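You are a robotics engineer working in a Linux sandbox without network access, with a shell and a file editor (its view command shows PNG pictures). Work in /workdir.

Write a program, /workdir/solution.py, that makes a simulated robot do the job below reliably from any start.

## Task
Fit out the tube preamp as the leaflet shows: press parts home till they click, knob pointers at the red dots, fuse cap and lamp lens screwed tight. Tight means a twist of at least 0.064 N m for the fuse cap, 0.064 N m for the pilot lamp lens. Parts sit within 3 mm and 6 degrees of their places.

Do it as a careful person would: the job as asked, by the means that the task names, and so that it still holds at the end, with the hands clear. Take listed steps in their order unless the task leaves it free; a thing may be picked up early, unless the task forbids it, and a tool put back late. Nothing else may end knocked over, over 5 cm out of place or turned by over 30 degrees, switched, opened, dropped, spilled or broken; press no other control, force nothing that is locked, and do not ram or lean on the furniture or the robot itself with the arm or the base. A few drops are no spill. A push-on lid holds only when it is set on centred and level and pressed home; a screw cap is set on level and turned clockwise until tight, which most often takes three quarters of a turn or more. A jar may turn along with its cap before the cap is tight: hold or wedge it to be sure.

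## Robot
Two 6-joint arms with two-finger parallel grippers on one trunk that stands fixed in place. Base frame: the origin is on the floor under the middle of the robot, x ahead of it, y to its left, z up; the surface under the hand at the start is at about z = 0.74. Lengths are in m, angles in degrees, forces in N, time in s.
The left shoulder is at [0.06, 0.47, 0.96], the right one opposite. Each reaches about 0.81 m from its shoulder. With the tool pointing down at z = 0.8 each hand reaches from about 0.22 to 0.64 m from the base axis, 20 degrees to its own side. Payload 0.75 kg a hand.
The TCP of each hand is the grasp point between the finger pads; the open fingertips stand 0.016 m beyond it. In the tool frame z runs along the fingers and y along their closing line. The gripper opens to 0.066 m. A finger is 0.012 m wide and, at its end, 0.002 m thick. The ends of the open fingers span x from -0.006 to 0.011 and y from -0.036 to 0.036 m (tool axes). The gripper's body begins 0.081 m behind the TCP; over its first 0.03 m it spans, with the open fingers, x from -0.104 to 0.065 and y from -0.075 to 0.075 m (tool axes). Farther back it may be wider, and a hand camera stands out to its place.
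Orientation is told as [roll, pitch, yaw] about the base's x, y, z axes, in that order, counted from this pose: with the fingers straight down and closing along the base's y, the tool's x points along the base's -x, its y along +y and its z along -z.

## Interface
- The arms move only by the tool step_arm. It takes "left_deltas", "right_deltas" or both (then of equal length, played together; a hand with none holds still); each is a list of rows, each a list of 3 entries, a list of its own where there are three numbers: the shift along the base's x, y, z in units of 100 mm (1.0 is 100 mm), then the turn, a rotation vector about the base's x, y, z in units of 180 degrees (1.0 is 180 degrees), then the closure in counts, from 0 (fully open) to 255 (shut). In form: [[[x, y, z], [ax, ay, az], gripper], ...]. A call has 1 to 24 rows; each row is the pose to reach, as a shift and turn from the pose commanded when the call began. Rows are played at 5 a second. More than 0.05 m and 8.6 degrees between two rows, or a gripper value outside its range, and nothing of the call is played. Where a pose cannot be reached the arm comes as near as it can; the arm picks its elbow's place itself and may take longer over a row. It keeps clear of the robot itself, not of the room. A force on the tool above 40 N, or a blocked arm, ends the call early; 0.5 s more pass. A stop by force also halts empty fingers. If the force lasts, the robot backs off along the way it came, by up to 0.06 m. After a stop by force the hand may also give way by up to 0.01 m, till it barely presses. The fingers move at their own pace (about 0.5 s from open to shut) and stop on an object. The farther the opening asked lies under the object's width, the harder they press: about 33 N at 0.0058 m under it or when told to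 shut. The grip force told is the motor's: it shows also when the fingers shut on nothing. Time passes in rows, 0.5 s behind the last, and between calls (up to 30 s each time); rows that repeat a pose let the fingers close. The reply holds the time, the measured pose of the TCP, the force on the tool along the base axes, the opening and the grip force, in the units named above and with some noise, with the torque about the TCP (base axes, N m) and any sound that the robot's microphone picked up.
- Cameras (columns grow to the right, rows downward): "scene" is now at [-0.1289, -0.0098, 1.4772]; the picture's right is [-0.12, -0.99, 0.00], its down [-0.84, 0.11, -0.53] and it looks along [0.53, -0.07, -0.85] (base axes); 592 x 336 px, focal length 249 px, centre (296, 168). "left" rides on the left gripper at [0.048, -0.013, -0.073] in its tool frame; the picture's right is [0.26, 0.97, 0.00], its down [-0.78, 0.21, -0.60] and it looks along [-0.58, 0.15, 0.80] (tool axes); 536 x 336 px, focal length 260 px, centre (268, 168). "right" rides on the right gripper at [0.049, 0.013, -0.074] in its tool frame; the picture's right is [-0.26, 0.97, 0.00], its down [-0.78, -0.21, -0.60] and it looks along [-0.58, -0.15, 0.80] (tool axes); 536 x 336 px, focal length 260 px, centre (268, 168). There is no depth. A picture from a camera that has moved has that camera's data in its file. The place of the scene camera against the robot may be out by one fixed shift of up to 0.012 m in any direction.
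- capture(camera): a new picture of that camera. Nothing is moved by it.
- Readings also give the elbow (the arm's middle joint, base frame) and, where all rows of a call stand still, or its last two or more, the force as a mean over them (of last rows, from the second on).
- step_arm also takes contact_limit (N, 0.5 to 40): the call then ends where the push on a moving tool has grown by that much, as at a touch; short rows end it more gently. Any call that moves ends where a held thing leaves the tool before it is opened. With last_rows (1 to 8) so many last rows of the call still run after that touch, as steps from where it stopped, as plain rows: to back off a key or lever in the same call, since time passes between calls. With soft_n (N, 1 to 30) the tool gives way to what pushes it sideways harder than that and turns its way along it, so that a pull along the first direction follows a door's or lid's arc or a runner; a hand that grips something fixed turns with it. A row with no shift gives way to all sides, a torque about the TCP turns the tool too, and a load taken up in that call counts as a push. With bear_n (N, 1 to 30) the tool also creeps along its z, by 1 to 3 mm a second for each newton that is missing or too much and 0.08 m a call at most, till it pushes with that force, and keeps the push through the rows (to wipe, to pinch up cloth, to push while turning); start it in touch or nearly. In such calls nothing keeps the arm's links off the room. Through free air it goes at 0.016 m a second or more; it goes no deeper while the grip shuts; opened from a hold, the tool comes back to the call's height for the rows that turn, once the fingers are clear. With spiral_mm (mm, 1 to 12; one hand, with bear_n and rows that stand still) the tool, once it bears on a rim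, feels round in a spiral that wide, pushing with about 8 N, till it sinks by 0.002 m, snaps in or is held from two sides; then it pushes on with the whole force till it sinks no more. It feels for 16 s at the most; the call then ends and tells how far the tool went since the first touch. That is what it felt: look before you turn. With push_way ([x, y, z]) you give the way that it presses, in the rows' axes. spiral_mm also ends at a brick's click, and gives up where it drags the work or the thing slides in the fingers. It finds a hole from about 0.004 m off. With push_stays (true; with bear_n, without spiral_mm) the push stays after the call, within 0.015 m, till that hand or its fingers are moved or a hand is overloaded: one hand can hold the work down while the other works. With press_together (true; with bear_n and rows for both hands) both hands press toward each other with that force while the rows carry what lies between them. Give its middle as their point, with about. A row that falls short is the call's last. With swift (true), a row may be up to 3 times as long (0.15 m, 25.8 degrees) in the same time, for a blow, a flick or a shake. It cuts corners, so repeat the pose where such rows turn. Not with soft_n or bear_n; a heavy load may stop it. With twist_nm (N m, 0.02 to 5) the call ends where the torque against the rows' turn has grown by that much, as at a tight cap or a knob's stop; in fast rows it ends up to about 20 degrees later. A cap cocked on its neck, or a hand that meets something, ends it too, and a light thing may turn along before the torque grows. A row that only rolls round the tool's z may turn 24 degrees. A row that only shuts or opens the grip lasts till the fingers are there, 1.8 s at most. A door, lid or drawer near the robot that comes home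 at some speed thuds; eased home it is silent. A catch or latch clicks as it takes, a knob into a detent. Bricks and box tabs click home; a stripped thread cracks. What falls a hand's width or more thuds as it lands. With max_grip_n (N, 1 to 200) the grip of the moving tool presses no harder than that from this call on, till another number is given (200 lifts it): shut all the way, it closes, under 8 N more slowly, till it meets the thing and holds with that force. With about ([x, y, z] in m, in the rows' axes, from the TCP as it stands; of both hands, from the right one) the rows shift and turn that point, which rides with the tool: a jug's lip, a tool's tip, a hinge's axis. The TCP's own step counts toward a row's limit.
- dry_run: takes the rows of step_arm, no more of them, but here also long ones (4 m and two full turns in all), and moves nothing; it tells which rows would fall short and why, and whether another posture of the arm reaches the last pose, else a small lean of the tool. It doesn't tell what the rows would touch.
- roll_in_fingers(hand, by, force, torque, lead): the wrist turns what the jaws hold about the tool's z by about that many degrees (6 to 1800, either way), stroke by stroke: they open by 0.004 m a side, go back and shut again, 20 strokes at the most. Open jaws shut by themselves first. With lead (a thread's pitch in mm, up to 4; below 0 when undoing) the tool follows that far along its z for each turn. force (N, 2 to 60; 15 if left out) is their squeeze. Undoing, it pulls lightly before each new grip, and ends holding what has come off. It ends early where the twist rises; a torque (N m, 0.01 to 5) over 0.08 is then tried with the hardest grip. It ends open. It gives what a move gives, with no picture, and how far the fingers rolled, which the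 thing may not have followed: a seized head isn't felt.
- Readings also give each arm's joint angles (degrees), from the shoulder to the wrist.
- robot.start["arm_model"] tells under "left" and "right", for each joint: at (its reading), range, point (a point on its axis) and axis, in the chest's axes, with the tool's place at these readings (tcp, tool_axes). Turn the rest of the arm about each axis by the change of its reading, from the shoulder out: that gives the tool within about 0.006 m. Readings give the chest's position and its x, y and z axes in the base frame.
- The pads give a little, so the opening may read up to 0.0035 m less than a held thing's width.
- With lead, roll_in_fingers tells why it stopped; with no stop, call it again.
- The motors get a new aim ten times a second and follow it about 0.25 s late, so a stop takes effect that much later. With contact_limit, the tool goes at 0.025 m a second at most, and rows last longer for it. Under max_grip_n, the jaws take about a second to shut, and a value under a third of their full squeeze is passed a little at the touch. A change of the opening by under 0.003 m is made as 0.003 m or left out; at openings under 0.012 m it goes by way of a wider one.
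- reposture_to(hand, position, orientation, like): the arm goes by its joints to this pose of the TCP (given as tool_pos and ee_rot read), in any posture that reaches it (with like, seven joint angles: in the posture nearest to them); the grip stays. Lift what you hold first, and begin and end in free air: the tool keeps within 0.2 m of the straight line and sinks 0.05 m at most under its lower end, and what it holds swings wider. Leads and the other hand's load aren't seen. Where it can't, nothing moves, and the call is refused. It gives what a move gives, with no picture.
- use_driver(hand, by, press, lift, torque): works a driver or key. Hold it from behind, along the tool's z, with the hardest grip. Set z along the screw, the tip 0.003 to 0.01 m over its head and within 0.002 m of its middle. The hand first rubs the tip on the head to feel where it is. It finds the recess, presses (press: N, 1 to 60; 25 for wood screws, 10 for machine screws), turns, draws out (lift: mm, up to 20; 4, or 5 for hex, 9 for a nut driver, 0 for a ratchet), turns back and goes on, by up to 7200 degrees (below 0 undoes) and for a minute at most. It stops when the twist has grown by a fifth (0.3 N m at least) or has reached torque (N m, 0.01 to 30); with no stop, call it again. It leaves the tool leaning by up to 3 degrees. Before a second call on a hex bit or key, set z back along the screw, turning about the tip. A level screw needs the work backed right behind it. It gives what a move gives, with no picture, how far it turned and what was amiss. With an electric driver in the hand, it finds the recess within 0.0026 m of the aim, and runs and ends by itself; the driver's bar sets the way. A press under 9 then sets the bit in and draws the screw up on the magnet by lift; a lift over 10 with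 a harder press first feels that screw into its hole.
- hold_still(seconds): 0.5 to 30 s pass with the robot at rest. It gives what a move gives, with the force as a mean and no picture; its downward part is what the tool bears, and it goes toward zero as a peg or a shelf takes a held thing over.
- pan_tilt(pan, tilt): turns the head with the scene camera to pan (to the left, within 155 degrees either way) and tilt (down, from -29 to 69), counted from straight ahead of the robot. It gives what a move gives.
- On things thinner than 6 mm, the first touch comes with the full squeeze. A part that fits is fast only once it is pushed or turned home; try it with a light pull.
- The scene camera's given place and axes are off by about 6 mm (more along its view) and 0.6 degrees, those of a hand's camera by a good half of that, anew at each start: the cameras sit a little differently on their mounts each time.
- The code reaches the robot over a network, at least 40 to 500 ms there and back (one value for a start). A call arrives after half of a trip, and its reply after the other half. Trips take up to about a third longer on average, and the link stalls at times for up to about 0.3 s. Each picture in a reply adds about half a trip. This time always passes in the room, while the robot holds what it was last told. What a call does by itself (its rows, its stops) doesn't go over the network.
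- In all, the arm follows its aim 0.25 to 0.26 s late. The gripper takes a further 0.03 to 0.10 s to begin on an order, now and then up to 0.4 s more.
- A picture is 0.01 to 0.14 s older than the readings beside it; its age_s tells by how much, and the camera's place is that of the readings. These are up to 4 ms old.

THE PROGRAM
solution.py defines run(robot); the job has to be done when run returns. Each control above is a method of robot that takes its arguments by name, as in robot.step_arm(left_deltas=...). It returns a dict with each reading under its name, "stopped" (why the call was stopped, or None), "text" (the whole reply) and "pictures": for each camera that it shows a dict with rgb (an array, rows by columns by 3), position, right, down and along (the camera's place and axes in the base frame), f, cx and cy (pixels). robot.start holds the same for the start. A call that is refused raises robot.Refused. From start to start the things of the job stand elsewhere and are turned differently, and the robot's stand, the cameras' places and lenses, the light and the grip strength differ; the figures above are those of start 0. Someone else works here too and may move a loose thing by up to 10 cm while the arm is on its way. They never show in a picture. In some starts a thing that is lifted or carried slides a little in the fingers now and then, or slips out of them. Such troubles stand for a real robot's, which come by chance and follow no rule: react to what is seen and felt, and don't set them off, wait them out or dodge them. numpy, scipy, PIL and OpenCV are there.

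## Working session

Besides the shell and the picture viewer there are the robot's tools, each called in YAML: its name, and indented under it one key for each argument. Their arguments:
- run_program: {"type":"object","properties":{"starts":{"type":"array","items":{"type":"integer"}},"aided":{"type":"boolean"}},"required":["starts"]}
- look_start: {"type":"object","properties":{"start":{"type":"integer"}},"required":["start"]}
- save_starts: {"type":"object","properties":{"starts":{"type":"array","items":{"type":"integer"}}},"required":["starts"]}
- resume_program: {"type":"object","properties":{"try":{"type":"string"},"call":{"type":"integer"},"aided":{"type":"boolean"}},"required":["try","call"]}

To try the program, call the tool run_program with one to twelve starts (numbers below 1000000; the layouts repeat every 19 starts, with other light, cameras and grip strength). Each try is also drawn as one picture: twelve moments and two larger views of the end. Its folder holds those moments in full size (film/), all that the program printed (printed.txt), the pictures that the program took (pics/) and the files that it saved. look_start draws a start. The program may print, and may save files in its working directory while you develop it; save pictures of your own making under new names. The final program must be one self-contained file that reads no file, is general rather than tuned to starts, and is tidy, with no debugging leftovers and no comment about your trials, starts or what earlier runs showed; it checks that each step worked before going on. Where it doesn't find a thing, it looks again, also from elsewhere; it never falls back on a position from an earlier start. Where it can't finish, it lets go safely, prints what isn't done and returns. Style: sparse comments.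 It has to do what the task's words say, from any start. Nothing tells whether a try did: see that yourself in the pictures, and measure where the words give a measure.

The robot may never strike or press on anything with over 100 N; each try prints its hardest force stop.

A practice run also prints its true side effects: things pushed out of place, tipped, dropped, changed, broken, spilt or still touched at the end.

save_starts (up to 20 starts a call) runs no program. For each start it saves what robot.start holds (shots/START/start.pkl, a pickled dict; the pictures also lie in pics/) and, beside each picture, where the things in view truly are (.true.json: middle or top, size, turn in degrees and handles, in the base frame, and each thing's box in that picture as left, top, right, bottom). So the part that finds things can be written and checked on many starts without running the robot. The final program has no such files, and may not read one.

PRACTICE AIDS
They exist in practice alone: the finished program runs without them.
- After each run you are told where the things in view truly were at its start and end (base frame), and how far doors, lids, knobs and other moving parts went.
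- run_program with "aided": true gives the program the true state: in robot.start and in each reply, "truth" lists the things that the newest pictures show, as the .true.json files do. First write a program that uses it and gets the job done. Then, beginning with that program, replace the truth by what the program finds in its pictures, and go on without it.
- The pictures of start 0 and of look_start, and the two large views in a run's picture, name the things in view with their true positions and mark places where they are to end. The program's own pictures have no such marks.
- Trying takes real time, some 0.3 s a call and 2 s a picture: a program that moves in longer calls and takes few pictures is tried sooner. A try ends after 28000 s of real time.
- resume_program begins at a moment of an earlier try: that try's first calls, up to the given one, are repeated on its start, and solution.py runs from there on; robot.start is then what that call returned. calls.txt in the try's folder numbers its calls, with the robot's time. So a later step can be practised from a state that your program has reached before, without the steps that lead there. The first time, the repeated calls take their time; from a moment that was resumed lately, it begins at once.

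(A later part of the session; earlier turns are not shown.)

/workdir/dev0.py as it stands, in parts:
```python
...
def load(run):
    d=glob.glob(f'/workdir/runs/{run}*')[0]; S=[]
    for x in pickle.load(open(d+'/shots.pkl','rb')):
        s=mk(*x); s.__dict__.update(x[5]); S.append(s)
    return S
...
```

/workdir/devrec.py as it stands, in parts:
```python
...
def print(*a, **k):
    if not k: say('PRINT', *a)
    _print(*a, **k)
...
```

```bash
cd /workdir && cat src/e_cell.py src/f_plan.py; cat devrec.py sect.py plan.sh mk.sh lg.sh; cat dev0.py
```

```text
# ---------------------------------------------------------------- the work place

TOP_HEIGHT = 0.802
# Views of the printed marks: fingertip place in mm, then heading, tilt and roll in degrees.
SURVEY = {
    'left': [((-40, 150, 120), 30, 40, -135), ((-60, 80, 130), -30, 40, -90), ((-140, 180, 100), -15, 0, -90),
             ((-80, 190, 80), 15, 0, -45), ((10, 0, 110), 0, 25, 135), ((-130, 15, 110), 15, 35, 0)],
    'right': [((-100, -60, 130), -30, 40, 90), ((10, -110, 160), 30, 40, 45), ((-70, -120, 100), 30, 5, 45),
              ((-130, -130, 110), 30, 40, -90), ((-80, 30, 80), -30, 40, 0), ((-140, -90, 90), -15, 0, 0)]}


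class Cell:
    """Both arms, and where the chassis stands between them."""

    def __init__(self, robot):
        self.robot = robot
        self.rough = self.sight_chassis()
        self.arms = self.left, self.right = [Arm(robot, side, self.rough) for side in ('left', 'right')]

    def sight_chassis(self):
        score, chassis = find_chassis(self.robot.start['pictures']['scene'], TOP_HEIGHT)
        for pan in (0, 25, -25):
            if score < 0.45:
                self.robot.pan_tilt(pan=pan, tilt=50)
                score, chassis = find_chassis(self.robot.capture(camera='scene')['pictures']['scene'], TOP_HEIGHT)
        if score < 0.35:
            raise Trouble('the chassis was not found')
        return chassis

    def other(self, arm):
        return self.right if arm is self.left else self.left

    def rest_pose(self, arm):
        point = apply(inv(arm.chassis), [0.38, 0.29 * arm.sign, 0.98])
        return pose(leaning(arm.heading(point), 15), point)

    def survey(self):
        """Calibrates each arm against the marks printed on the chassis."""
        for arm in self.arms:
            arm.reset(self.rest_pose(arm))
        shots = {arm: [] for arm in self.arms}
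        for arm in self.arms:
            for attempt, (point, turn, tilt, roll) in enumerate(SURVEY[arm.side] * 2):
                if attempt >= 6 and len(arm.fixes) >= 5:
                    break
                point = MM * np.array(point) + UP * 0.02 * (attempt >= 6)
                view = pose(leaning(arm.heading(point) + turn, tilt, roll), point)
                if not arm.reaches(view, 2):
                    continue
                arm.swing(view)
                shots[arm].append(arm.look())
                matches, camera, information = find_marks(shots[arm][-1])
                if matches >= 10:
                    arm.keep_fix(camera, information)
                    misfit = calibrate(self.arms, self.rough)
            if len(arm.fixes) < 3 or misfit > 3:
                raise Trouble(f'the {arm.side} camera could not make out the chassis')
            arm.swing(self.rest_pose(arm))
        for arm in self.arms:
            arm.find_fingers(shots[arm])


# ---------------------------------------------------------------- what stands where

class Seat:
    """A place on the chassis, in mm. The part's foot first touches at entry, and is led down to led."""

    def __init__(self, name, kind, x, y, z, entry, radius=0, led=None):
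        self.name, self.kind, self.entry, self.radius = name, kind, entry * MM, radius * MM
        self.pose, self.led = pose(None, MM * np.array([x, y, z])), MM * (led or z)
        self.caught = (self.entry + self.led) / 2 + MM

    def at(self, height):
        return raised(self.pose, height - self.pose[2, 3])


class Part:
    """A part with the pose of its foot; x is along a knob's pointer or a plug's key."""

    def __init__(self, kind, T):
        self.kind, self.pose, self.seated = kind, T, False


VALVES = [('V4', -22), ('V3', 28), ('V2', 78), ('V1', 128)]
SEATS = ([Seat('RECTIFIER', RECTIFIER, 62, -22, 1, 8, 15), Seat('INPUT 2', TRANSFORMER, 62, 50, 1, 8, 15),
          Seat('INPUT 1', TRANSFORMER, 62, 115, 1, 8, 15)]
         + [Seat(name, TUBE, 2, y, 1, 8, 12) for name, y in VALVES]
         + [Seat(name, SHIELD, 2, y, 0.5, 59, led=26) for name, y in VALVES]
         + [Seat('FUSE', FUSE, -58, -131, 0, 20, 10, led=6), Seat('POWER', LENS, -58, -83, 4, 13, 8),
            Seat('FUSE', CAP, -58, -131, 14, 22)]
         + [Seat(name, kind, -62, y, 3, 12, 4) for name, kind, y in
            zip(('GAIN 1', 'LEVEL 1', 'GAIN 2', 'LEVEL 2'), (GAIN, LEVEL, GAIN, LEVEL), SHAFTS)])
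KNOBS, SCREWED = (GAIN, LEVEL), (CAP, LENS)
KEYED = KNOBS + (TRANSFORMER, RECTIFIER)
# Heights that a foot can stand at: table, mat, the rack's holes, the rack, the top plate.
LEVELS = TABLE, MAT, HOLES, RACK, PLATE = MM * np.array([-62, -50, -43, -36, 0])
# The chassis, a little low so that fingertips may come near its top, and its mains transformer.
BLOCKS = MM * np.array([((-97, -162, -60), (97, 162, -4)), ((19, -151, 0), (101, -69, 63))])
TILTS = np.arange(0, 41, 4)
GAP, STROKE = 15 * MM, 120


def yaw_of(T):
    return np.arctan2(T[1, 0], T[0, 0]) / DEG


def tilt_of(T):
    """Angle between the z axis and the vertical, in degrees."""
    return np.arccos(min(abs(T[2, 2]), 1.0)) / DEG


def grasp_pose(kind, T, heading, tilt):
    """Tool pose that has the pads on the axis of a standing part."""
    return pose(leaning(heading, tilt), T[:3, 3] + UP * kind.grip) @ pose(None, -PAD)


def part_points(kind):
    angle, z = np.meshgrid(np.radians(np.arange(0, 360, 30)), np.linspace(0, kind.height, 5))
    return np.c_[kind.radius * np.cos(angle.ravel()), kind.radius * np.sin(angle.ravel()), z.ravel()]


def clearance(points, parts):
    """Least distance of each set of points from the chassis and the parts."""
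    gaps = [np.maximum(low - points, points - high).max(-1).min(-1) for low, high in BLOCKS]
    posts = [(seat.at(0), seat.radius, seat.entry) for seat in SEATS if seat.radius]
    low, high = points.reshape(-1, 3).min(0), points.reshape(-1, 3).max(0)
    for T, radius, height in posts + [(part.pose, part.kind.radius, part.kind.height) for part in parts]:
        if np.maximum(low - T[:3, 3], T[:3, 3] - high).max() < height + 0.04:
            own = (points - T[:3, 3]) @ T[:3, :3]
            gaps.append(np.maximum(np.hypot(own[..., 0], own[..., 1]) - radius,
                                   np.abs(own[..., 2] - height / 2) - height / 2).min(-1))
    return np.min(gaps, 0)


def merits(poses, opening, parts):
    """Room round the hand at each tool pose, in mm up to what is ample; far below zero where there is none."""
    hand = hand_points(opening)
    room = clearance(np.array([apply(T, hand) for T in poses]), parts) / MM
    return np.where(room > 1.5, np.minimum(room, 10), -1000)


def grips(arm, kind, T, parts, headings):
    """Merit of each tilt and heading for a grip on a part that stands at T."""
    room = np.array([merits([grasp_pose(kind, T, heading, tilt) for heading in headings], kind.width + GAP, parts)
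                     for tilt in TILTS])
    aside = np.abs(headings - arm.heading(T[:3, 3]))
    return room - 0.04 * aside - 1000 * (aside > 85) - 0.08 * TILTS[:, None]


def plan_move(arm, part, goal, others, keyed, steepest=40):
    """Tool poses for taking a standing part and for putting it at the goal, or None."""
    kind, spread = part.kind, np.arange(-80, 81, 10)
    takes = 10 * round(arm.heading(part.pose[:3, 3]) / 10) + spread
    puts = takes + yaw_of(goal @ inv(part.pose)) if keyed else arm.heading(goal[:3, 3]) + spread
    merit = grips(arm, kind, part.pose, others, takes)[:, :, None] + grips(arm, kind, goal, others, puts)[:, None]
    merit -= 1000 * (keyed * (1 - np.eye(len(takes))) + (TILTS > steepest)[:, None, None])

    @cache
    def reached(putting, heading, tilt):
        T = grasp_pose(kind, goal if putting else part.pose, heading, tilt)
        return arm.reaches(T, 10) and arm.reaches(raised(T, 0.07), 3)

    for index in np.argsort(-merit, axis=None)[:(merit > -100).sum()]:
        t, i, j = np.unravel_index(index, merit.shape)
        if reached(True, puts[j], TILTS[t]) and reached(False, takes[i], TILTS[t]):
            return grasp_pose(kind, part.pose, takes[i], TILTS[t]), grasp_pose(kind, goal, puts[j], TILTS[t])
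    return None


def plan_stroke(arm, seat, others):
    """Heading and tilt at which a clockwise stroke has the most room and stays in reach."""
    plans = []
    for aside in range(-30, 31, 10):
        heading = arm.heading(seat.pose[:3, 3]) + STROKE / 2 + aside
        for tilt in TILTS[:6]:
            poses = [grasp_pose(seat.kind, seat.pose, heading - turn, tilt) for turn in range(0, STROKE + 1, 15)]
            near = arm.reaches(raised(poses[0], 0.02)) and arm.reaches(poses[-1])
            merit = merits(poses, seat.kind.width + GAP, others).min() - 0.02 * abs(aside) - 0.2 * tilt
            plans.append((near, merit, heading, tilt))
    return max(plans)[2:]


# ---- dev recorder
import pickle, traceback, time
T0 = time.time(); META = open('meta.pkl', 'wb')
np.set_printoptions(precision=1, suppress=True, linewidth=220, floatmode='fixed')
REC = dict(shots=[], tag='', step='', truth=None, t=0, log=[], job=None)
LOG = open('log.txt', 'w')
def say(*a): print('%4.0f %-12s' % (REC['t'], REC['step'] + ':' + REC['tag']), *a, file=LOG, flush=True)
_print = print
def print(*a, **k):
    if not k: say('PRINT', *a)
    _print(*a, **k)
def tag(t): REC['tag'] = t
def step(seat): REC['step'] = seat.kind.name.split()[-1][:5] + ' ' + seat.name.replace(' ', '')[:6]; REC['tag'] = ''; say('wall %.0f' % (time.time() - T0))
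def describe(move): return REC['job'].arm.side + ' ' + ' '.join('%s h%.0f t%.0f' % ((T[:3, 3] / MM).round().astype(int), yaw_of(T[:3, :3] @ TOOL_DOWN), tilt_of(T)) for T in move)
_look, _note, _send, _init = Arm.look, Arm.note, Arm.send, Job.__init__
def look(self):
    s = _look(self); j = REC['job']
    pickle.dump((None, s.focal, s.centre, s.camera, np.packbits(s.free > 0), dict(true=true_frame(self), tag=REC['tag'], step=REC['step'], side=self.side, model=s.camera.copy(), tool=self.tool, width=self.width, t=REC['t'], chassis=self.chassis, truth=REC['truth'],
        held=j.held.copy() if j.load else None, parts=[(p.kind.name, p.pose.copy(), p.seated, p is j.load) for p in j.parts])), META); META.flush(); return s
STD = ('time_s', 'left_', 'right_', 'chest', 'head pan', 'left joints', 'right joints', 'stops so', 'picture', 'camera')
def note(self, reply):
    _note(self, reply); self.raw = np.radians(reply[self.side + '_joint angles'])[Chain.JOINTS]; REC['t'] = reply['time_s']
    if reply.get('truth') is not None and reply.get('pictures'): REC['truth'] = reply['truth']
    h = ' / '.join(l for l in reply['text'].split('\n') if l.strip() and not l.startswith(STD))
    if h and (self.stopped or reply.get('heard') or not reply.get('pictures')): say('   >>', h.replace('; the commanded pose is now the measured one', ';=').replace('it sank and bears again, or is held from two sides', 'sank')[:300])
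def send(self, aims, then=None, **o):
    q0 = self.q; r = _send(self, aims, then, **o)
    REC['log'].append(dict(side=self.side, tag=REC['step'] + ':' + REC['tag'], t=REC['t'], q0=q0, aims=np.array(aims if len(aims) else [self.aim]), raw=self.raw, q=self.q, drag=self.drag.copy(), trim=self.trim.copy(), F=self.force, M=self.torque, tool=self.tool, w=self.width)); return r
def init(self, robot): REC['job'] = self; _init(self, robot)
Arm.look, Arm.note, Arm.send, Job.__init__ = look, note, send, init
def dump():
    pickle.dump(REC['log'], open('log.pkl', 'wb')); pickle.dump(REC.get('extra'), open('extra.pkl', 'wb'))
def true_frame(arm):
    for t in (REC['truth'] or []) + ([] if 'frame' in REC else list(arm.robot.start.get('truth') or [])):
        if 'chassis' in t['name']: REC['frame'] = pose(rot(UP * (t['yaw'] + 90) * DEG), (t['centre'][0], t['centre'][1], .802))
    return REC.get('frame', arm.chassis)
def truth_of(job, kind, T):
    W = true_frame(job.arm); p = apply(T, UP * kind.height / 2); o = []
    for t in REC['truth'] or []:
        c = apply(inv(W), t['centre'])
        if kind.name.split()[-1][:4] in t['name'] and ('shield' in t['name']) == (kind is SHIELD) and norm(c - p) < .025:
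            o.append('| err %s yaw %.0f tilt %s' % ((p - c) / MM, t['yaw'] + 90 - rotvec(W)[2] / DEG, t['tilt']))
    return ' '.join(o)
def final_truth(job):
    job.robot.capture(camera='scene'); _print('end at %.0f s' % REC['t'])
def run(robot):
    global TURNING_GRIP, EXTRA
    key = round(robot.start['left_tool_pos'][0] * 1e4 + robot.start['right_tool_pos'][1] * 1e4)
    n, which = min(PLAN.items(), key=lambda e: abs(KEYS[e[0]] - key)); say('start', n, which)
    try:
        job = Job(robot); job.survey()
        if 'hard' in which: EXTRA = 2
        for k in which:
            if isinstance(k, int):
                try: job.fit(SEATS[k])
                except Trouble as why:
                    print('GAVE UP', why)
                    if job.load: break
        job.travel(job.rest_pose(job.arm)); final_truth(job)
    except Exception: print(traceback.format_exc())
    finally: say('wall %.0f' % (time.time() - T0)); dump()
#!/bin/bash
cd /workdir; python3 - "$1" > plan_.py <<'F'
import pickle,sys
P=eval(sys.argv[1]); K={}
for n in P:
    s=pickle.load(open(f'shots/{n}/start.pkl','rb')); K[n]=round(s['left_tool_pos'][0]*1e4+s['right_tool_pos'][1]*1e4)
print('PLAN, KEYS =',P,',',K)
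F
cat plan_.py; ./mk.sh devrec.py plan_.py sect.py
#!/bin/bash
cd /workdir; cat src/[a-y]_*.py "$@" > solution.py; python3 -c "import ast;ast.parse(open('solution.py').read())"; wc -l solution.py
#!/bin/bash
# lg.sh run [regex to drop]
sed -e 's/bias \[0.0 0.0 0.0\] //; s/  */ /g; s/\[ /[/g; s/-0\.0/0/g; s/0\.0/0/g; s/(right hand)//; s/(left hand)//; s/the force on the tool passed its limit/LIMIT/; s/(the readings are from after the stop)//' /workdir/runs/$1/log.txt | grep -Ev "${2:-zzz}" | cut -c1-${3:-170}
import pickle,sys,json,glob,os
_f=sorted(glob.glob('/workdir/src/[a-y]_*.py'))
exec(compile(''.join(open(f).read() for f in _f),'all','exec'))
from mont import mont
from scipy.optimize import least_squares
np.set_printoptions(precision=2,suppress=True,linewidth=200)
def crop(sh,X,half,size=300,gamma=1,flip=True):
    """upright crop around point X; returns image and mapping"""
    c=sh.project(np.array(X,float)); u=sh.project(np.array(X)+UP*.002)-c
    d=norm(np.array(X)-sh.camera[:3,3]); k=size/2/(half*sh.focal/d)
    a=np.arctan2(u[0],-u[1]) if flip and norm(u)>.3 else 0
    A=k*np.array([[np.cos(a),np.sin(a)],[-np.sin(a),np.cos(a)]]); M=np.c_[A,size/2-A@c]
    im=cv2.warpAffine((255*(sh.rgb/255)**gamma)[...,::-1],M,(size,size),flags=cv2.INTER_CUBIC).clip(0,255).astype(np.uint8)
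    return np.ascontiguousarray(im),lambda uv: uv@A.T+M[:,2]
def dots(im,uv,col=(0,0,255),r=1):
    for p in uv.reshape(-1,2):
        if np.abs(p).max()<5000: cv2.circle(im,(int(p[0]*16),int(p[1]*16)),int(r*16),col,-1,cv2.LINE_AA,4)
def fit_rim(shots,x,y,z,r,halves='nf',reach=(3,2,1.5,1.2),minel=.35,fix=()):
    v=np.array([x,y,z,r],float)
    for R in reach:
        O=[]
        for sh in shots:
            if unit(sh.camera[:3,3]-v[:3]*MM)[2]<minel: continue
            own,uv,n=[a[0] for a in Shape([],[(0,v[3],halves)]).drawn(sh,pose(None,v[:3]*MM)[None])]
            s,g=nearest_edges(sh,uv,n,R); ok=g>10
            if ok.sum()>=3: O.append((sh,own[ok]/v[3],(uv+s[:,None,None]*n)[ok],n[ok]))
        v0=v.copy()
        f=lambda v: np.concatenate([((sh.project(o*v[3]+v[:3]*MM)-uv)*n).sum(-1).mean(1) for sh,o,uv,n in O]+[(v-v0)*[100*(i in fix) for i in range(4)]])
        s=least_squares(f,v,loss='cauchy',f_scale=.25); v=s.x
    return v,len(O),np.median(np.abs(s.fun)).round(2)
def mk(rgb,f,c,cam,free,*a):
    s=Shot(dict(rgb=rgb,f=f,cx=c[0]+.5,cy=c[1]+.5),cam); s.free=np.float32(free); return s
def load(run):
    d=glob.glob(f'/workdir/runs/{run}*')[0]; S=[]
    for x in pickle.load(open(d+'/shots.pkl','rb')):
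        s=mk(*x); s.__dict__.update(x[5]); S.append(s)
    return S
def bgr(s,mask=False): return np.ascontiguousarray((s.rgb+(mask*60*(1-s.free[...,None])*[0,0,1]))[...,::-1].clip(0,255)).astype(np.uint8)
def load2(run,pick=lambda i:True):
    d=glob.glob(f'/workdir/runs/{run}*')[0]; S=[]
    P=sorted(glob.glob(d+'/pics/*.png'),key=lambda p:int(os.path.basename(p).split('_')[0]))[3:]
    P=[p for p in P if 'scene' not in p]
    f=open(d+'/meta.pkl','rb'); A=[]
    try:
        while 1:
            x=pickle.load(f); A+=x if isinstance(x,list) else [x]
    except Exception: pass
    for k,(x,p) in enumerate(zip(A,P)):
        x[5]['k']=k
        if pick(x[5]):
            s=mk(cv2.imread(p)[...,::-1],x[1],x[2],x[3],np.unpackbits(x[4]).reshape(336,-1)); s.__dict__.update(x[5]); S.append(s)
    return S
def remask(s):
    s.free[:]=1; mount=inv(s.tool)@s.model
    for side in (-1,1) if s.width>15*MM else ():
        c=(FINGER.reshape(-1,3)+[0,s.width/2,0])*[1,side,1]
        cv2.fillConvexPoly(s.free,cv2.convexHull(np.int32(s.project(c,mount))),0.)
def true_of(s,kind,T):
    W=s.__dict__.get('true',s.chassis); p=apply(T,UP*kind.height/2); best=None
    for t in s.truth or []:
        c=apply(inv(W),t['centre'])
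        if kind.name.split()[-1][:4] in t['name'].replace('rectifier tube','rectifier') and ('shield' in t['name'])==(kind is SHIELD) and norm(c-p)<.025 and (best is None or norm(c-p)<norm(best[0]-p)): best=(c,t['tilt'],t['yaw'])
    return best
def unpack(d):
    s=Shot.__new__(Shot); s.__dict__.update(d); s.rgb=np.float32(s.rgb); s.free=np.ones(s.rgb.shape[:2],np.float32); s.blurs={}; s.camera=s.model.copy(); remask(s); return s
KIND={k.name:k for k in KINDS}
```

View /workdir/start0/pics/000_scene.png

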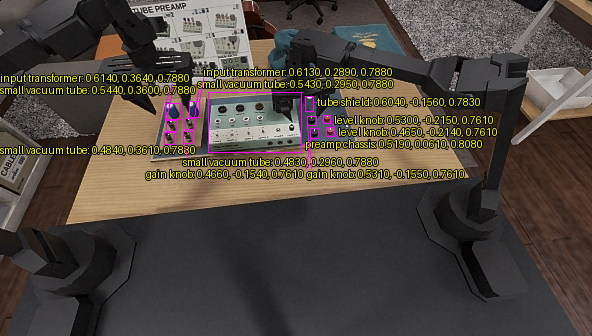

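```bash
cd /workdir && ls runs | tail -20; ./lg.sh 015_start13 "zzz" 190 | head -120; cat fake.py | head -80; cat tf.py
```

```text
011_start5
012_start0
012_start10
012_start3
012_start8
012_start9
013_start2
013_start5
014_start2
014_start5
015_start11
015_start12
015_start13
015_start14
015_start15
015_start16
016_start15
016_start16
017_start15
018_start15
 0 : start 13 [11, 12, 13]
 77 fuse FUSE: wall 81
 114 fuse FUSE: wall 124
 114 fuse FUSE: move right [-50 -334 -12] h20 t0 [-58 -131 44] h43 t0
 119 fuse FUSE:pre locate 0.56 0.81 [1.3 0.4 0] yaw 0 | err [1.8 0.9 0] yaw 0 tilt 0
 126 fuse FUSE:at locate 0.51 0.76 [0.6 0.3 0] yaw 0 | err [2.4 1.3 0] yaw 0 tilt 0
 126 fuse FUSE:at grasp error [-0.7 -0.4 1.1]
 130 fuse FUSE:shut width 5.5
 130 fuse FUSE:shut load 0.75 moved [0.2 1.9 -0.5] tilt 0 yaw 0 | err [2.8 1.0 -1.9] yaw 0 tilt 0
 136 fuse FUSE:high load 0.65 moved [0.1 0 1.1] tilt 1 yaw 23 bias [0.2 -0.7 0.2] | err [1.1 -0.5 -2.2] yaw 26 tilt 2
 141 fuse FUSE:hover load 0.71 moved [0.1 0.3 0] tilt 0 yaw 23 bias [-0.3 -0.8 -0.1] | err [0.4 -0.9 -2.3] yaw 26 tilt 3
 141 fuse FUSE:hover hover error [-0.5 0.2 -4.3 -0.1 0.1 0.1]
 143 fuse FUSE:down lowered [1.9 2.1 11.9] F [5.7 4.5 12.3]
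 143 fuse FUSE:down load 0.61 moved [-0.1 -6.6 9.6] tilt 9 yaw 23 bias [-0.2 -0.4 0] | err [-0.4 -1.4 -1.4] yaw 26 tilt 2
 143 fuse FUSE:down entered [-2.2 -0.9 18.8] F [5.7 4.5 12.3]
 148 fuse FUSE:high load 0.52 moved [-0.3 2.8 -4.6] tilt 4 yaw 22 bias [0 -0.9 -0.3] | err [0.8 -0.2 -4.8] yaw 25 tilt 7
 154 fuse FUSE:hover load 0.54 moved [-0.2 -0.4 0.9] tilt 1 yaw 23 bias [-0.6 -0.7 -0.2] | err [0.5 0.1 -4.0] yaw 26 tilt 2
 154 fuse FUSE:hover hover error [-0.6 0 1.0 -0.8 0.9 0.1]
 157 fuse FUSE:down lowered [2.3 3.0 14.8] F [2.9 1.9 12.9]
 159 fuse FUSE:down nudged [2.2 3.1 14.7] F [3.9 4.0 6.4]
 165 fuse FUSE:down >> the right tool went since the first touch: [0014, 0016, 0061] / stopped in row 2 : sank;=
 165 fuse FUSE:down load 0.58 moved [0 -9.0 8.8] tilt 10 yaw 23 bias [-0.1 -0.6 -0.1] | err [-1.1 -1.3 -2.4] yaw 26 tilt 3
 165 fuse FUSE:down entered [-3.1 -2.1 17.8] F [-2.0 0.5 0.9]
 171 fuse FUSE:high load 0.48 moved [-0.3 1.7 -0.5] tilt 1 yaw 22 bias [-0.5 -1.1 -0.1] | err [0.2 -0.6 -4.3] yaw 26 tilt 13
 181 fuse FUSE:hover load 0.51 moved [-0.3 -0.2 -1.6] tilt 2 yaw 22 bias [-0.6 -0.3 -0.7] | err [0.7 -0.3 -4.7] yaw 26 tilt 13
 181 fuse FUSE:hover hover error [1.4 0.5 -2.7 0.4 -1.5 0]
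 184 fuse FUSE:down lowered [3.7 3.8 13.8] F [-0.2 -0.2 11.6]
 184 fuse FUSE:down load 0.53 moved [0.2 4.2 -10.9] tilt 14 yaw 22 bias [-0.3 -0.1 -0.5] | err [1.9 0.7 -10.1] yaw 26 tilt 0
 184 fuse FUSE:down entered [8.1 6.9 10.4] F [-0.2 -0.2 11.6]
 189 fuse FUSE:high load 0.53 moved [-0.3 -1.0 -7.3] tilt 7 yaw 23 bias [0.3 -0.6 0.1] | err [0.5 -0.9 -8.4] yaw 27 tilt 14
 195 fuse FUSE:hover load 0.55 moved [0 0 0.2] tilt 0 yaw 23 bias [-0.2 -0.2 -0.2] | err [-0.3 -0.7 -8.3] yaw 28 tilt 21
 195 fuse FUSE:hover hover error [-0.2 0.4 -2.3 -0.1 0.2 0]
 198 fuse FUSE:down lowered [1.1 1.5 9.8] F [5.9 4.8 12.2]
 198 fuse FUSE:down load 0.56 moved [0.1 -0.2 0.9] tilt 1 yaw 23 bias [0.8 -0.4 0] | err [-1.0 -1.8 -8.8] yaw 30 tilt 25
 198 fuse FUSE:down entered [1.9 1.0 10.2] F [5.9 4.8 12.2]
 200 fuse FUSE:after inspect 0.38 [-0.1 0.1 3.1 0.1 0 0] 
 203 fuse FUSE:after DONE latched False
 203 lens POWER: wall 284
 203 lens POWER: move right [88 -335 -30] h40 t8 [-59 -84 24] h46 t8
 207 lens POWER:pre locate 0.42 0.74 [-0.5 1.3 0] yaw 0 
 219 lens POWER:at locate 0.39 0.74 [-0.6 -0.5 0] yaw 0 
 219 lens POWER:at grasp error [0.5 0.3 -0.9]
 221 lens POWER:shut width 19.0
 221 lens POWER:shut load 0.83 moved [-0.7 -2.5 -0.4] tilt 1 yaw -0 
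 230 lens POWER:high load 0.77 moved [-0.1 -0.3 -0.7] tilt 1 yaw 7 
 237 lens POWER:hover load 0.72 moved [-0.6 0.2 -1.8] tilt 1 yaw 7 
 237 lens POWER:hover hover error [-0.6 0.4 -3.2 1.1 -0.8 0]
 240 lens POWER:down lowered [-0.6 0.2 3.1] F [6.6 7.4 13.4]
 240 lens POWER:down load 0.71 moved [0 0.3 -0.4] tilt 2 yaw 7 
 240 lens POWER:down entered [-0.5 0.3 2.8] F [6.6 7.4 13.4]
 242 lens POWER:after inspect 0.74 [0.2 0.3 1.0 -0.4 0.1 0] 
 242 lens POWER:screw heading 106 tilt 8
 257 lens POWER:screw inspect 0.79 [0 -0.1 0.8 -0.4 0 0] 
 260 lens POWER:screw width 19.2
 266 lens POWER:screw stroke 120 wound 0.47 M [22.0 -12.0 2.0] F [-12.2 -13.3 2.5] w 19.5 [0.1 0.4 0.6]
 275 lens POWER:screw inspect 0.84 [0 0 0.4 -0.4 0 0] 
 278 lens POWER:screw width 19.2
 284 lens POWER:screw stroke 120 wound 0.37 M [32.0 -10 10] F [-17.6 -18.4 1.5] w 19.2 [1.1 0 0.8]
 293 lens POWER:screw inspect 0.84 [0 0.1 0 -0.4 0 0] 
 296 lens POWER:screw width 19.2
 302 lens POWER:screw stroke 120 wound 06 M [31.0 -13.0 3.0] F [-17.0 -18.8 0.8] w 19.2 [0.2 0.9 -0.6]
 315 lens POWER:screw inspect 0.79 [0 0 -0.3 -0.4 -0.1 0] 
 318 lens POWER:screw width 19.2
 319 lens POWER:screw >> stopped in row 3 : the torque grew by the amount asked;=
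 319 lens POWER:screw stroke 7 wound 00 M [10 -28.0 -7.0] F [-17.9 -16.2 1.0] w 19.5 [-0.8 -0.5 -0.1]
 334 lens POWER:screw inspect 0.84 [0 0.1 -0.3 -0.3 -0.2 0] 
 337 lens POWER:screw width 19.5
 345 lens POWER:screw stroke 120 wound 0.31 M [31.0 -14.0 5.0] F [-19.0 -21.3 1.0] w 19.2 [0.6 0.5 -1.3]
 354 lens POWER:screw inspect 0.84 [0 0.1 -0.6 -0.4 -0.1 0] 
 357 lens POWER:screw width 19.2
 363 lens POWER:screw stroke 120 wound 0.36 M [32.0 -9.0 5.0] F [-15.0 -18.5 0.5] w 19.5 [1.8 0.1 -0.4]
 377 lens POWER:screw inspect 0.84 [0 0.1 -1.0 -0.3 -0.1 0] 
 380 lens POWER:screw width 19.2
 382 lens POWER:screw >> stopped in row 3 : the torque grew by the amount asked;=
 382 lens POWER:screw stroke 7 wound 00 M [16.0 -31.0 -6.0] F [-17.7 -17.2 -1.8] w 19.8 [-0.3 -0.3 -1.0]
 396 lens POWER:screw inspect 0.79 [0 0 -0.8 -0.2 -0.1 0] 
 399 lens POWER:screw width 19.5
 406 lens POWER:screw stroke 120 wound 0.98 M [26.0 -20 10] F [-17.3 -20.2 2.6] w 19.2 [1.5 0 -1.5]
 415 lens POWER:screw inspect 0.84 [0 -0.2 -1.0 -0.3 0 0] 
 418 lens POWER:screw width 19.2
 424 lens POWER:screw stroke 120 wound 0.21 M [37.0 -9.0 3.0] F [-17.4 -19.7 1.9] w 19.2 [0.1 0.4 -0.9]
 432 lens POWER:screw inspect 0.84 [-0.1 -0.2 -1.4 -0.4 0 0] 
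 435 lens POWER:screw width 19.2
 442 lens POWER:screw stroke 120 wound 0.44 M [33.0 -20 1.0] F [-17.0 -19.7 0.6] w 19.2 [0.7 0.3 -2.0]
 451 lens POWER:screw inspect 0.79 [0 0 -1.9 -0.3 0 0] 
 454 lens POWER:screw width 19.2
 460 lens POWER:screw stroke 119 wound 0.82 M [27.0 -8.0 14.0] F [-17.1 -20.8 -0.1] w 19.5 [1.5 0.1 -2.4]
 472 lens POWER:screw inspect 0.79 [0 -0.1 -2.0 -0.2 -0.1 0] 
 475 lens POWER:screw width 19.5
 477 lens POWER:screw >> stopped in row 3 : the torque grew by the amount asked;=
 477 lens POWER:screw stroke 13 wound 00 M [16.0 -32.0 -13.0] F [-17.4 -15.8 -3.6] w 20 [-0.1 0.1 -2.2]
 489 lens POWER:screw inspect 0.84 [0 -0.2 -1.8 -0.2 -0.2 0] 
 492 lens POWER:screw width 19.2
 498 lens POWER:screw stroke 119 wound 1.32 M [24.0 -11.0 22.0] F [-16.6 -19.3 1.0] w 19.5 [1.9 0.1 -2.1]
 508 lens POWER:screw inspect 0.84 [0 -0.3 -1.9 -0.2 -0.1 0] 
 511 lens POWER:screw width 19.2
 518 lens POWER:screw stroke 119 wound 1.49 M [24.0 -16.0 17.0] F [-15.6 -18.3 1.5] w 19.5 [1.9 0.3 -2.2]
 529 lens POWER:screw inspect 0.79 [0 -0.1 -2.0 -0.1 -0.1 0] 
 532 lens POWER:screw width 19.2
 534 lens POWER:screw >> stopped in row 7 : the torque grew by the amount asked;=
 534 lens POWER:screw stroke 29 wound 00 M [13.0 -25.0 -1.0] F [-4.3 -5.2 -1.4] w 19.5 [0.3 0.8 -3.4]
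 548 lens POWER:screw inspect 0.84 [0 -0.2 -1.9 -0.2 -0.1 0] 
 551 lens POWER:screw width 19.2
 553 lens POWER:screw >> stopped in row 3 : the torque grew by the amount asked;=
 553 lens POWER:screw stroke 4 wound 00 M [12.0 -25.0 -10] F [-19.5 -17.3 -2.7] w 19.5 [0.1 -1.5 -1.8]
 558 lens POWER:screw DONE latched False
 558 cap FUSE: wall 1036
 558 cap FUSE: move right [16 -334 -27] h20 t0 [-58 -131 37] h43 t0
 566 cap FUSE:pre locate 0.57 0.81 [-0.2 0.5 0] yaw 0 
 574 cap FUSE:at locate 0.53 0.81 [-0.1 -0.1 0] yaw 0 
 574 cap FUSE:at grasp error [0 -0.1 -0.6]
 576 cap FUSE:shut width 19.5
 576 cap FUSE:shut load 0.81 moved [0.6 0.1 0.7] tilt 1 yaw -0 
 584 cap FUSE:high load 0.67 moved [-0.3 -0.2 -1.7] tilt 2 yaw 23 
 591 cap FUSE:hover load 0.62 moved [0 0 0] tilt 0 yaw 23 
 591 cap FUSE:hover hover error [0.4 -0.1 -0.5 -0.1 -0.1 -0.2]
 594 cap FUSE:down lowered [0.5 0.4 0.5] F [2.6 3.8 8.6]
 594 cap FUSE:down load 0.61 moved [0.8 0 2.2] tilt 2 yaw 23 
 594 cap FUSE:down entered [-0.7 -0.3 0.5] F [2.6 3.8 8.6]
 596 cap FUSE:after inspect 0.76 [-0.2 0.2 1.9 0.1 0.1 0] 
"""kinematic stand-in for the robot: checks row limits and runs the motion code offline"""
import pickle,numpy as np
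def make(G,k=2):
    class Fake:
        class Refused(Exception): pass
        def __init__(s):
            s.start=pickle.load(open(f'/workdir/shots/{k}/start.pkl','rb')); s.K={x:G['Chain'](s.start,x) for x in('left','right')}
            s.q={x:s.K[x].zero.copy() for x in s.K}; s.w={x:.066 for x in s.K}; s.t=0; s.n=0; s.trace=[]; s.m={x:s.q[x].copy() for x in s.K}
        def settle(s,x): s.m[x]=np.clip(s.m[x],s.q[x]-G['SAG']-G['PLAY'],s.q[x]-G['SAG']+G['PLAY'])
        def reply(s):
            r=dict(time_s=s.t,text='',stopped=None); s.n+=1
            for x in s.K:
                s.settle(x); q=s.m[x]; T=s.K[x].forward(q)
                r.update({x+'_tool_pos':T[:3,3],x+'_ee_rot':G['Rotation'].from_matrix(T[:3,:3]@G['TOOL_DOWN']).as_euler('xyz',degrees=True),x+'_joint angles':np.degrees(np.insert(q,2,0)),x+'_width':s.w[x],x+'_contact_force':[0,0,0],x+'_torque':[0,0,0]})
            return r
        def step_arm(s,left_deltas=None,right_deltas=None,**kw):
            for x,rows in(('left',left_deltas),('right',right_deltas)):
                if not rows: continue
                assert len(rows)<=24
                T0=P=s.K[x].forward(s.q[x])
                for d,a,g in rows:
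                    T=G['pose'](G['rot'](np.array(a)*np.pi)@T0[:3,:3],T0[:3,3]+np.array(d)/10)
                    assert np.linalg.norm((T-P)[:3,3])<.05 and np.linalg.norm(G['rotvec'](T@G['inv'](P)))<np.radians(8.6) and 0<=g<=255
                    s.q[x]=s.K[x].inverse(T,s.q[x],False); s.settle(x); P=T; s.w[x]=max(.02,.066*(1-g/255)); s.trace.append((dict(s.q),dict(s.w)))
                s.t+=.2*len(rows)+.7
            return s.reply()
        def reposture_to(s,hand,position,orientation,like):
            s.q[hand]=np.radians(like)[[0,1,3,4,5,6]]; s.t+=3; return s.reply()
        def roll_in_fingers(s,**k): return s.reply()
        def capture(s,camera): return s.start
    return Fake()
def hand(G,w):
    F=G['FINGER'].reshape(-1,3); P=[(F+[0,w/2,0])*[1,s,1] for s in(-1,1)]
    P.append([(x,y,z) for x in np.linspace(-.03,.065,5) for y in np.linspace(-.075,.075,7) for z in (-.081,-.111)])
    P.append([(x,y,z) for x in np.linspace(-.104,-.03,4) for y in (-.03,0,.03) for z in (-.081,-.111)])
    return np.vstack(P)
def gaps(G,r):
    o=[]
    for q,w in r.trace:
        A,B=[G['apply'](r.K[x].forward(q[x]+np.radians([0,1.1,.5,0,.1,0])),hand(G,w[x])) for x in('left','right')]
        o.append(np.linalg.norm(A[:,None]-B[None],axis=2).min())
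    return np.array(o)
import fake,sys,numpy as np,os
from sf import PL
os.makedirs('/tmp/tf',exist_ok=True); src=open('solution.py').read(); os.chdir('/tmp/tf')
G={}; exec(compile(src,'solution.py','exec'),G); pose=G['pose']
NM=dict(zip('xfmr rect tube shield fuse cap lens gain level'.split(),G['KINDS']))
def survey(s):
    for a in s.arms:
        a.chassis=s.rough=pose(None,(.535,.05,.802)); a.reset(s.rest_pose(a))
    s.parts=[G['Part'](NM[n],pose(None,np.array(p)/1000)) for n in NM for p in PL[n]]
    for a in s.arms:
        s.use(a)
        for target, distance, rise, turn in G['STOCK_VIEWS']: s.view(np.array(target)/1000*[1,a.sign,1],distance/1000,rise,turn); print(s.tool[:3,3])
J=G['Job']; J.survey=survey; G['dump']=lambda:0
J.look=lambda s:None; J.locate=lambda s,p,span:0; G['Imprint']=lambda *a:None; G['PLAN']={2:list(range(18))}; G['KEYS']={2:0}
def see(s): s.load.pose=s.tool@s.held; return s.load.pose
J.see_load=see; J.inspect=lambda s,p,seat: setattr(p,'pose',seat.pose)
def bear(a,f): a.line(G['raised'](a.tool,-.011)); a.astray=True
G['Arm'].bear=bear; G['Arm'].push=lambda a,f,p:False
r=fake.make(G,2); n=[0]
st=r.step_arm
def step_arm(**k):
    o=st(**k)
    if 'twist_nm' in k:
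        n[0]+=1
        if n[0]%4 in(3,0): o['stopped']='tw'
    return o
r.step_arm=step_arm
G['run'](r); print(r.t,r.n)
g=fake.gaps(G,r); print('gap',g.min())
```

```bash
cd /workdir && ./lg.sh 015_start13 "zzz" 190 | sed -n '121,200p' | grep -v -E 'width|inspect'; echo ------; ./lg.sh 015_start11 "width|wall" 170 | head -90
```

```text
 596 cap FUSE:screw heading 103 tilt 0
 619 cap FUSE:screw stroke 120 wound 0.42 M [-35.0 11.0 6.0] F [18.5 15.8 0] w 20 [-0.4 0.9 0.9]
 635 cap FUSE:screw stroke 120 wound 0.56 M [-24.0 0 1.0] F [13.4 11.5 -2.8] w 19.8 [0.3 0.7 0.7]
 650 cap FUSE:screw stroke 120 wound 0.31 M [-27.0 1.0 5.0] F [12.5 11.9 -1.1] w 19.8 [0.5 0.5 0.6]
 667 cap FUSE:screw stroke 120 wound 0.22 M [-9.0 -5.0 1.0] F [16.9 15.9 -1.1] w 19.8 [0.2 0.9 0.3]
 688 cap FUSE:screw stroke 120 wound 0.35 M [-20 27.0 3.0] F [17.6 16.8 0.2] w 20 [0.7 0.5 -0.7]
 704 cap FUSE:screw stroke 120 wound 0.37 M [-37.0 13.0 9.0] F [16.0 15.1 0.4] w 19.8 [0.1 0.7 -0.7]
 720 cap FUSE:screw stroke 120 wound 09 M [30 -19.0 -1.0] F [-1.6 -1.0 0.3] w 19.8 [0.1 1.0 -1.1]
 736 cap FUSE:screw stroke 120 wound 0.33 M [-10 -4.0 7.0] F [10.5 7.8 -2.7] w 19.8 [0.5 0.4 -1.6]
 755 cap FUSE:screw stroke 119 wound 1.03 M [18.0 -28.0 14.0] F [4.0 3.3 -5.2] w 20 [0.7 0.1 -1.5]
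 774 cap FUSE:screw stroke 120 wound 0.63 M [-31.0 14.0 10] F [22.3 19.0 -3.1] w 20 [-1.0 1.2 -3.5]
 791 cap FUSE:screw >> stopped in row 8 : the torque grew by the amount asked;=
 791 cap FUSE:screw stroke 37 wound 00 M [14.0 -24.0 -2.0] F [-4.4 -3.5 -0.6] w 20 [-0.5 0.1 -2.1]
 809 cap FUSE:screw >> stopped in row 3 : the torque grew by the amount asked;=
 809 cap FUSE:screw stroke 6 wound 00 M [19.0 -25.0 -9.0] F [-4.7 -4.7 -1.6] w 20 [-0.4 1.0 -0.8]
 814 cap FUSE:screw DONE latched False
 818 cap FUSE:screw wall 1711
------
 0 : start 11 [0, 1, 2, 3, 4]
 106 recti RECTIF: move left [150 271 6] h-50 t32 [59 -19 50] h-50 t32
 110 recti RECTIF:pre locate 0.47 0.77 [-0.8 0.8 0] yaw 0 | err [-1.1 0.9 0] yaw 0 tilt 0
 117 recti RECTIF:at locate 0.41 0.63 [0.7 -0.5 0] yaw 0 | err [-0.4 0.4 0] yaw 0 tilt 0
 117 recti RECTIF:at grasp error [-0.9 0.4 -0.9]
 119 recti RECTIF:shut load 0.71 moved [0.7 0.7 -0.2] tilt 0 yaw 0 | err [-0.5 0.7 -0.9] yaw 0 tilt 0
 125 recti RECTIF:high load 0.65 moved [0 0 -0.4] tilt 0 yaw 0 | err [-0.2 0.9 -1.0] yaw 0 tilt 0
 131 recti RECTIF:hover load 0.62 moved [0 0 0] tilt 0 yaw 0 | err [-0.6 0.5 -0.3] yaw 0 tilt 0
 131 recti RECTIF:hover hover error [0.5 -0.4 -1.3 0.1 -0.1 0.1]
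 133 recti RECTIF:down lowered [1.9 -1.5 5.3] F [5.3 -2.4 11.9]
 135 recti RECTIF:down nudged [0.3 -0.5 0.6] F [-15.4 10.1 2.2]
 135 recti RECTIF:down load 0.54 moved [-0.4 0.6 2.7] tilt 3 yaw -0 | err [-0.2 0.9 -0.8] yaw -1 tilt 4
 135 recti RECTIF:down entered [-0.5 0.4 0.3] F [-15.4 10.1 2.2]
 137 recti RECTIF:down push 8 [59.0 -17.9 47.2] [-9.7 6.9 10.9]
 139 recti RECTIF:down >> heard: snap
 139 recti RECTIF:down push 14 [58.0 -17.0 46.4] [-12.3 10 18.1]
 140 recti RECTIF:after inspect 0.77 [-0.7 0.5 -0.3 0.6 0.5 0] | err [-0.3 0 -0.3] yaw -1 tilt 0
 144 recti RECTIF:after DONE latched True
 144 trans INPUT2: move left [88 306 -4] h-30 t20 [60 51 40] h-30 t20
 149 trans INPUT2:pre locate 0.60 0.85 [-0.3 -0.1 0] yaw 0 | err [-0.2 0 0.5] yaw 0 tilt 0
 158 trans INPUT2:at locate 0.63 0.85 [-0.3 0.3 0] yaw 0 | err [-0.5 0.3 0.5] yaw 0 tilt 0
 158 trans INPUT2:at grasp error [0.8 -0.1 0.8]
 160 trans INPUT2:shut load 0.84 moved [0 -0.3 -0.2] tilt 0 yaw 0 | err [-0.6 0.3 -0.3] yaw 0 tilt 0
 166 trans INPUT2:high load 0.70 moved [-0.1 0 0] tilt 1 yaw -0 | err [-0.4 0 0.5] yaw 0 tilt 1
 171 trans INPUT2:hover load 0.66 moved [0.2 0.1 0.3] tilt 1 yaw -0 | err [-0.5 0.1 -0.1] yaw 0 tilt 0
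 171 trans INPUT2:hover hover error [-0.8 0.2 -3.6 0.1 0.5 -0.2]
 173 trans INPUT2:down lowered [-0.1 0.1 1.0] F [11.9 -8.0 10.4]
 173 trans INPUT2:down load 0.72 moved [0.4 -0.3 0.5] tilt 1 yaw -0 | err [-1.5 0.2 -0.3] yaw 0 tilt 0
 173 trans INPUT2:down entered [-0.8 0.4 1.2] F [11.9 -8.0 10.4]
 175 trans INPUT2:down push 8 [60.3 51.1 41.2] [12.1 -8.6 15.0]
 176 trans INPUT2:down >> heard: snap
 176 trans INPUT2:down push 14 [59.9 51.5 40] [-9.9 7.1 17.0]
 178 trans INPUT2:after inspect 0.74 [-0.8 0.4 0.4 0.1 0.3 0] | err [-0.7 0.3 -0.1] yaw 0 tilt 0
 181 trans INPUT2:after DONE latched True
 181 trans INPUT1: move left [89 231 -4] h-40 t12 [61 116 40] h-40 t12
 185 trans INPUT1:pre locate 0.55 0.81 [-1.0 0.2 0] yaw 0 | err [-0.8 0.2 0.5] yaw 0 tilt 0
 192 trans INPUT1:at locate 0.49 0.83 [0.3 -0.1 0] yaw 0 | err [-0.6 0.1 0.5] yaw 0 tilt 0
 192 trans INPUT1:at grasp error [-2.3 -0.2 -3.3]
 200 trans INPUT1:at locate 0.45 0.78 [0.3 0 0] yaw 0 | err [-0.2 0.1 0.5] yaw 0 tilt 0
 200 trans INPUT1:at grasp error [0.2 0.1 -0.9]
 201 trans INPUT1:shut load 0.80 moved [0.4 0.5 -0.4] tilt 1 yaw 0 | err [-0.7 0 -1.1] yaw 0 tilt 0
 207 trans INPUT1:high load 0.57 moved [-0.1 0.2 -1.4] tilt 1 yaw -0 | err [-0.5 0.5 -1.0] yaw 1 tilt 1
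 211 trans INPUT1:hover load 0.55 moved [0.6 -0.2 0.7] tilt 1 yaw -0 | err [-0.8 0.5 -0.2] yaw 0 tilt 1
 211 trans INPUT1:hover hover error [-2.2 0.7 -2.7 0.5 0.9 -0.1]
 214 trans INPUT1:hover load 0.54 moved [-0.1 -0.1 -0.4] tilt 0 yaw -0 | err [-0.5 -0.2 0.8] yaw 0 tilt 1
 214 trans INPUT1:hover hover error [-2.7 3.9 -2.7 0.2 0.4 -0.3]
 220 trans INPUT1:hover load 0.57 moved [0.2 -0.1 0.7] tilt 1 yaw 0 | err [-0.9 0.3 -0.4] yaw 1 tilt 1
 220 trans INPUT1:hover hover error [-1.5 0.7 -5.9 0.7 1.1 0.1]
 222 trans INPUT1:down lowered [-0.9 0.2 0.7] F [4.1 -1.7 9.5]
 222 trans INPUT1:down load 0.58 moved [-0.1 0 -0.2] tilt 1 yaw 0 | err [-1.3 0 -0.8] yaw 1 tilt 1
 222 trans INPUT1:down entered [-0.7 0.2 0.7] F [4.1 -1.7 9.5]
 224 trans INPUT1:down push 8 [61.2 116.0 38.6] [4.3 -1.2 14.7]
 226 trans INPUT1:down >> heard: snap
 226 trans INPUT1:down push 14 [60.7 116.2 37.3] [-0.9 0.6 20.6]
 227 trans INPUT1:after inspect 0.72 [-0.9 0.7 0.3 0.3 0.2 0] | err [-0.7 0.5 -0.2] yaw 1 tilt 0
 230 trans INPUT1:after DONE latched True
 230 tube V4: move left [-43 301 -8] h-20 t20 [0 -20 36] h-43 t20
 236 tube V4:pre locate 0.37 0.82 [-0.1 0.1 0] yaw 0 | err [-0.1 0 0] yaw 0 tilt 0
 242 tube V4:at locate 0.32 0.82 [-0.2 0.1 0] yaw 0 | err [-0.4 0.1 0] yaw 0 tilt 0
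 242 tube V4:at grasp error [0.9 -0.3 0.5]
 244 tube V4:shut load 0.85 moved [-0.4 -0.2 0] tilt 0 yaw -0 | err [-1.1 0 0.4] yaw 0 tilt 0
 252 tube V4:high load 0.55 moved [0.1 0 0.2] tilt 1 yaw -23 | err [-1.0 -0.2 0.1] yaw -23 tilt 1
 256 tube V4:hover load 0.61 moved [0 0 0] tilt 0 yaw -23 | err [-0.8 0.6 -0.1] yaw -23 tilt 0
 256 tube V4:hover hover error [-1.1 0.3 -5.1 0 0.2 0]
 258 tube V4:down lowered [-0.7 0.1 1.4] F [2.3 -1.8 4.2]
 258 tube V4:down load 0.66 moved [-0.1 -0.6 -1.1] tilt 1 yaw -23 | err [-0.9 0.3 1.0] yaw -23 tilt 0
 258 tube V4:down entered [-0.3 -0.1 2.0] F [2.3 -1.8 4.2]
 260 tube V4:down push 8 [0.5 -20.5 36.8] [-9.0 8.5 9.8]
 261 tube V4:down >> heard: snap
 261 tube V4:down push 14 [0.7 -20.7 35.7] [9.5 -9.1 18.7]
 262 tube V4:down >> stopped in row 2 : LIMIT at 40 N ;=
 262 tube V4:after inspect 0.79 [0 -0.1 -0.2 0 0.6 0] | err [0.3 -0.1 -0.2] yaw -23 tilt 0
 266 tube V4:after DONE latched True
 266 tube V3: move left [-42 236 -8] h-20 t12 [1 29 36] h-40 t12
 271 tube V3:pre locate 0.33 0.82 [0.2 -0.2 0] yaw 0 | err [0.2 -0.2 0] yaw 0 tilt 0
 279 tube V3:at locate 0.42 0.82 [-0.1 0 0] yaw 0 | err [0.1 -0.2 0] yaw 0 tilt 0
 279 tube V3:at grasp error [0.2 0.5 -0.5]
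 281 tube V3:shut load 0.75 moved [0 0 -0.2] tilt 1 yaw -0 | err [0.5 0.1 0] yaw 0 tilt 1
 287 tube V3:high load 0.62 moved [0 0 -0.2] tilt 0 yaw -20 bias [-0.3 -0.2 0.5] | err [0.2 0.3 -0.5] yaw -19 tilt 0
 292 tube V3:hover load 0.58 moved [0.1 0.6 1.6] tilt 2 yaw -20 bias [0.4 -0.6 -0.3] | err [-0.1 -0.7 -1.8] yaw -20 tilt 1
 292 tube V3:hover hover error [-1.7 -0.8 -4.8 0.4 1.7 -0.6]
 294 tube V3:hover load 0.58 moved [-0.1 0 0.7] tilt 1 yaw -20 bias [0.4 -0.4 -0.3] | err [0 -0.4 -1.7] yaw -19 tilt 1
 294 tube V3:hover hover error [-1.8 0.5 -4.7 0.5 1.3 0]
 296 tube V3:down lowered [-0.5 0 1.9] F [3.5 -3.8 4.8]
 296 tube V3:down load 0.62 moved [-0.3 0.1 -0.4] tilt 0 yaw -20 bias [0.3 -0.5 -0.5] | err [0.9 -0.5 -1.3] yaw -19 tilt 1
 296 tube V3:down entered [0 -0.3 1.7] F [3.5 -3.8 4.8]
 298 tube V3:down push 8 [0.2 29.3 34.2] [7.6 -6.8 11.8]
 300 tube V3:down >> heard: snap
 300 tube V3:down push 14 [0.2 28.9 33.3] [-1.6 2.4 15.4]
 301 tube V3:after inspect 0.82 [0 0 -0.1 0 0.6 0] | err [0.3 0 -0.1] yaw -19 tilt 0
```

```bash
cd /workdir && cat im2.py | head -60; ls runs/015_start13; python3 - <<'F'
import pickle
Q=pickle.load(open('Q.pkl','rb')); print(type(Q),len(Q)); print(type(Q[0])); 
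x=Q[0]
print(x.keys() if isinstance(x,dict) else [type(a) for a in x])
F
```

```text
import im1
from im1 import *
im1.PEN=float(sys.argv[2]); TWO=int(sys.argv[3])
E={}
for q in pickle.load(open('Q.pkl','rb')):
    if q['run']=='014': continue
    kind=KIND[q['kind']]; r=unpack(q['ref']); T=pose(None,q['p'])
    sh,share=fit_outline([r],kind.shape,lambda v:pose(None,v)@T,[2*MM,2*MM,1.5*MM],(6,4,3,2)); T=pose(None,sh)@T
    imp=Imprint(r,kind,T); s=unpack(q['later'][0]); held=inv(s.tool)@T; a=held[:3,2]; held[:3,:3]=turn_between(a,unit(a*[1,0,1]))@held[:3,:3]; held[1,3]=0; held=pose(None,-PAD)@held
    o='%s %-5s %.2f %s'%(q['run'][:3],kind.name.split()[-1][:5],share,(sh/MM).round(1))
    for d in q['later']:
        t=d['tag'].split(':')[-1][:3]
        if t in('sho','lif'): continue
        s=unpack(d); pad=s.tool@pose(None,PAD); v,sc=track(imp,s,pad,held); T=pad@screw(v)@held; tr=true_of(s,kind,T)
        o+=' |%s %.2f %4.1f %4.1f %5.1f'%(t[:2],sc,*(v/U)[[0,2,4]])
        if tr: o+=' t%d/%d'%(np.arccos(T[2,2])/DEG+.5,tr[1])
        if t=='shu' and TWO: imp=Imprint(s,kind,T); held=screw(v)@held
    print(o,flush=True)
calls.txt
extra.pkl
film
film.png
log.pkl
log.txt
meta.pkl
pics
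printed.txt
solution.py
<class 'list'> 34
<class 'dict'>
dict_keys(['run', 'kind', 'p', 'ref', 'pre', 'later'])
```

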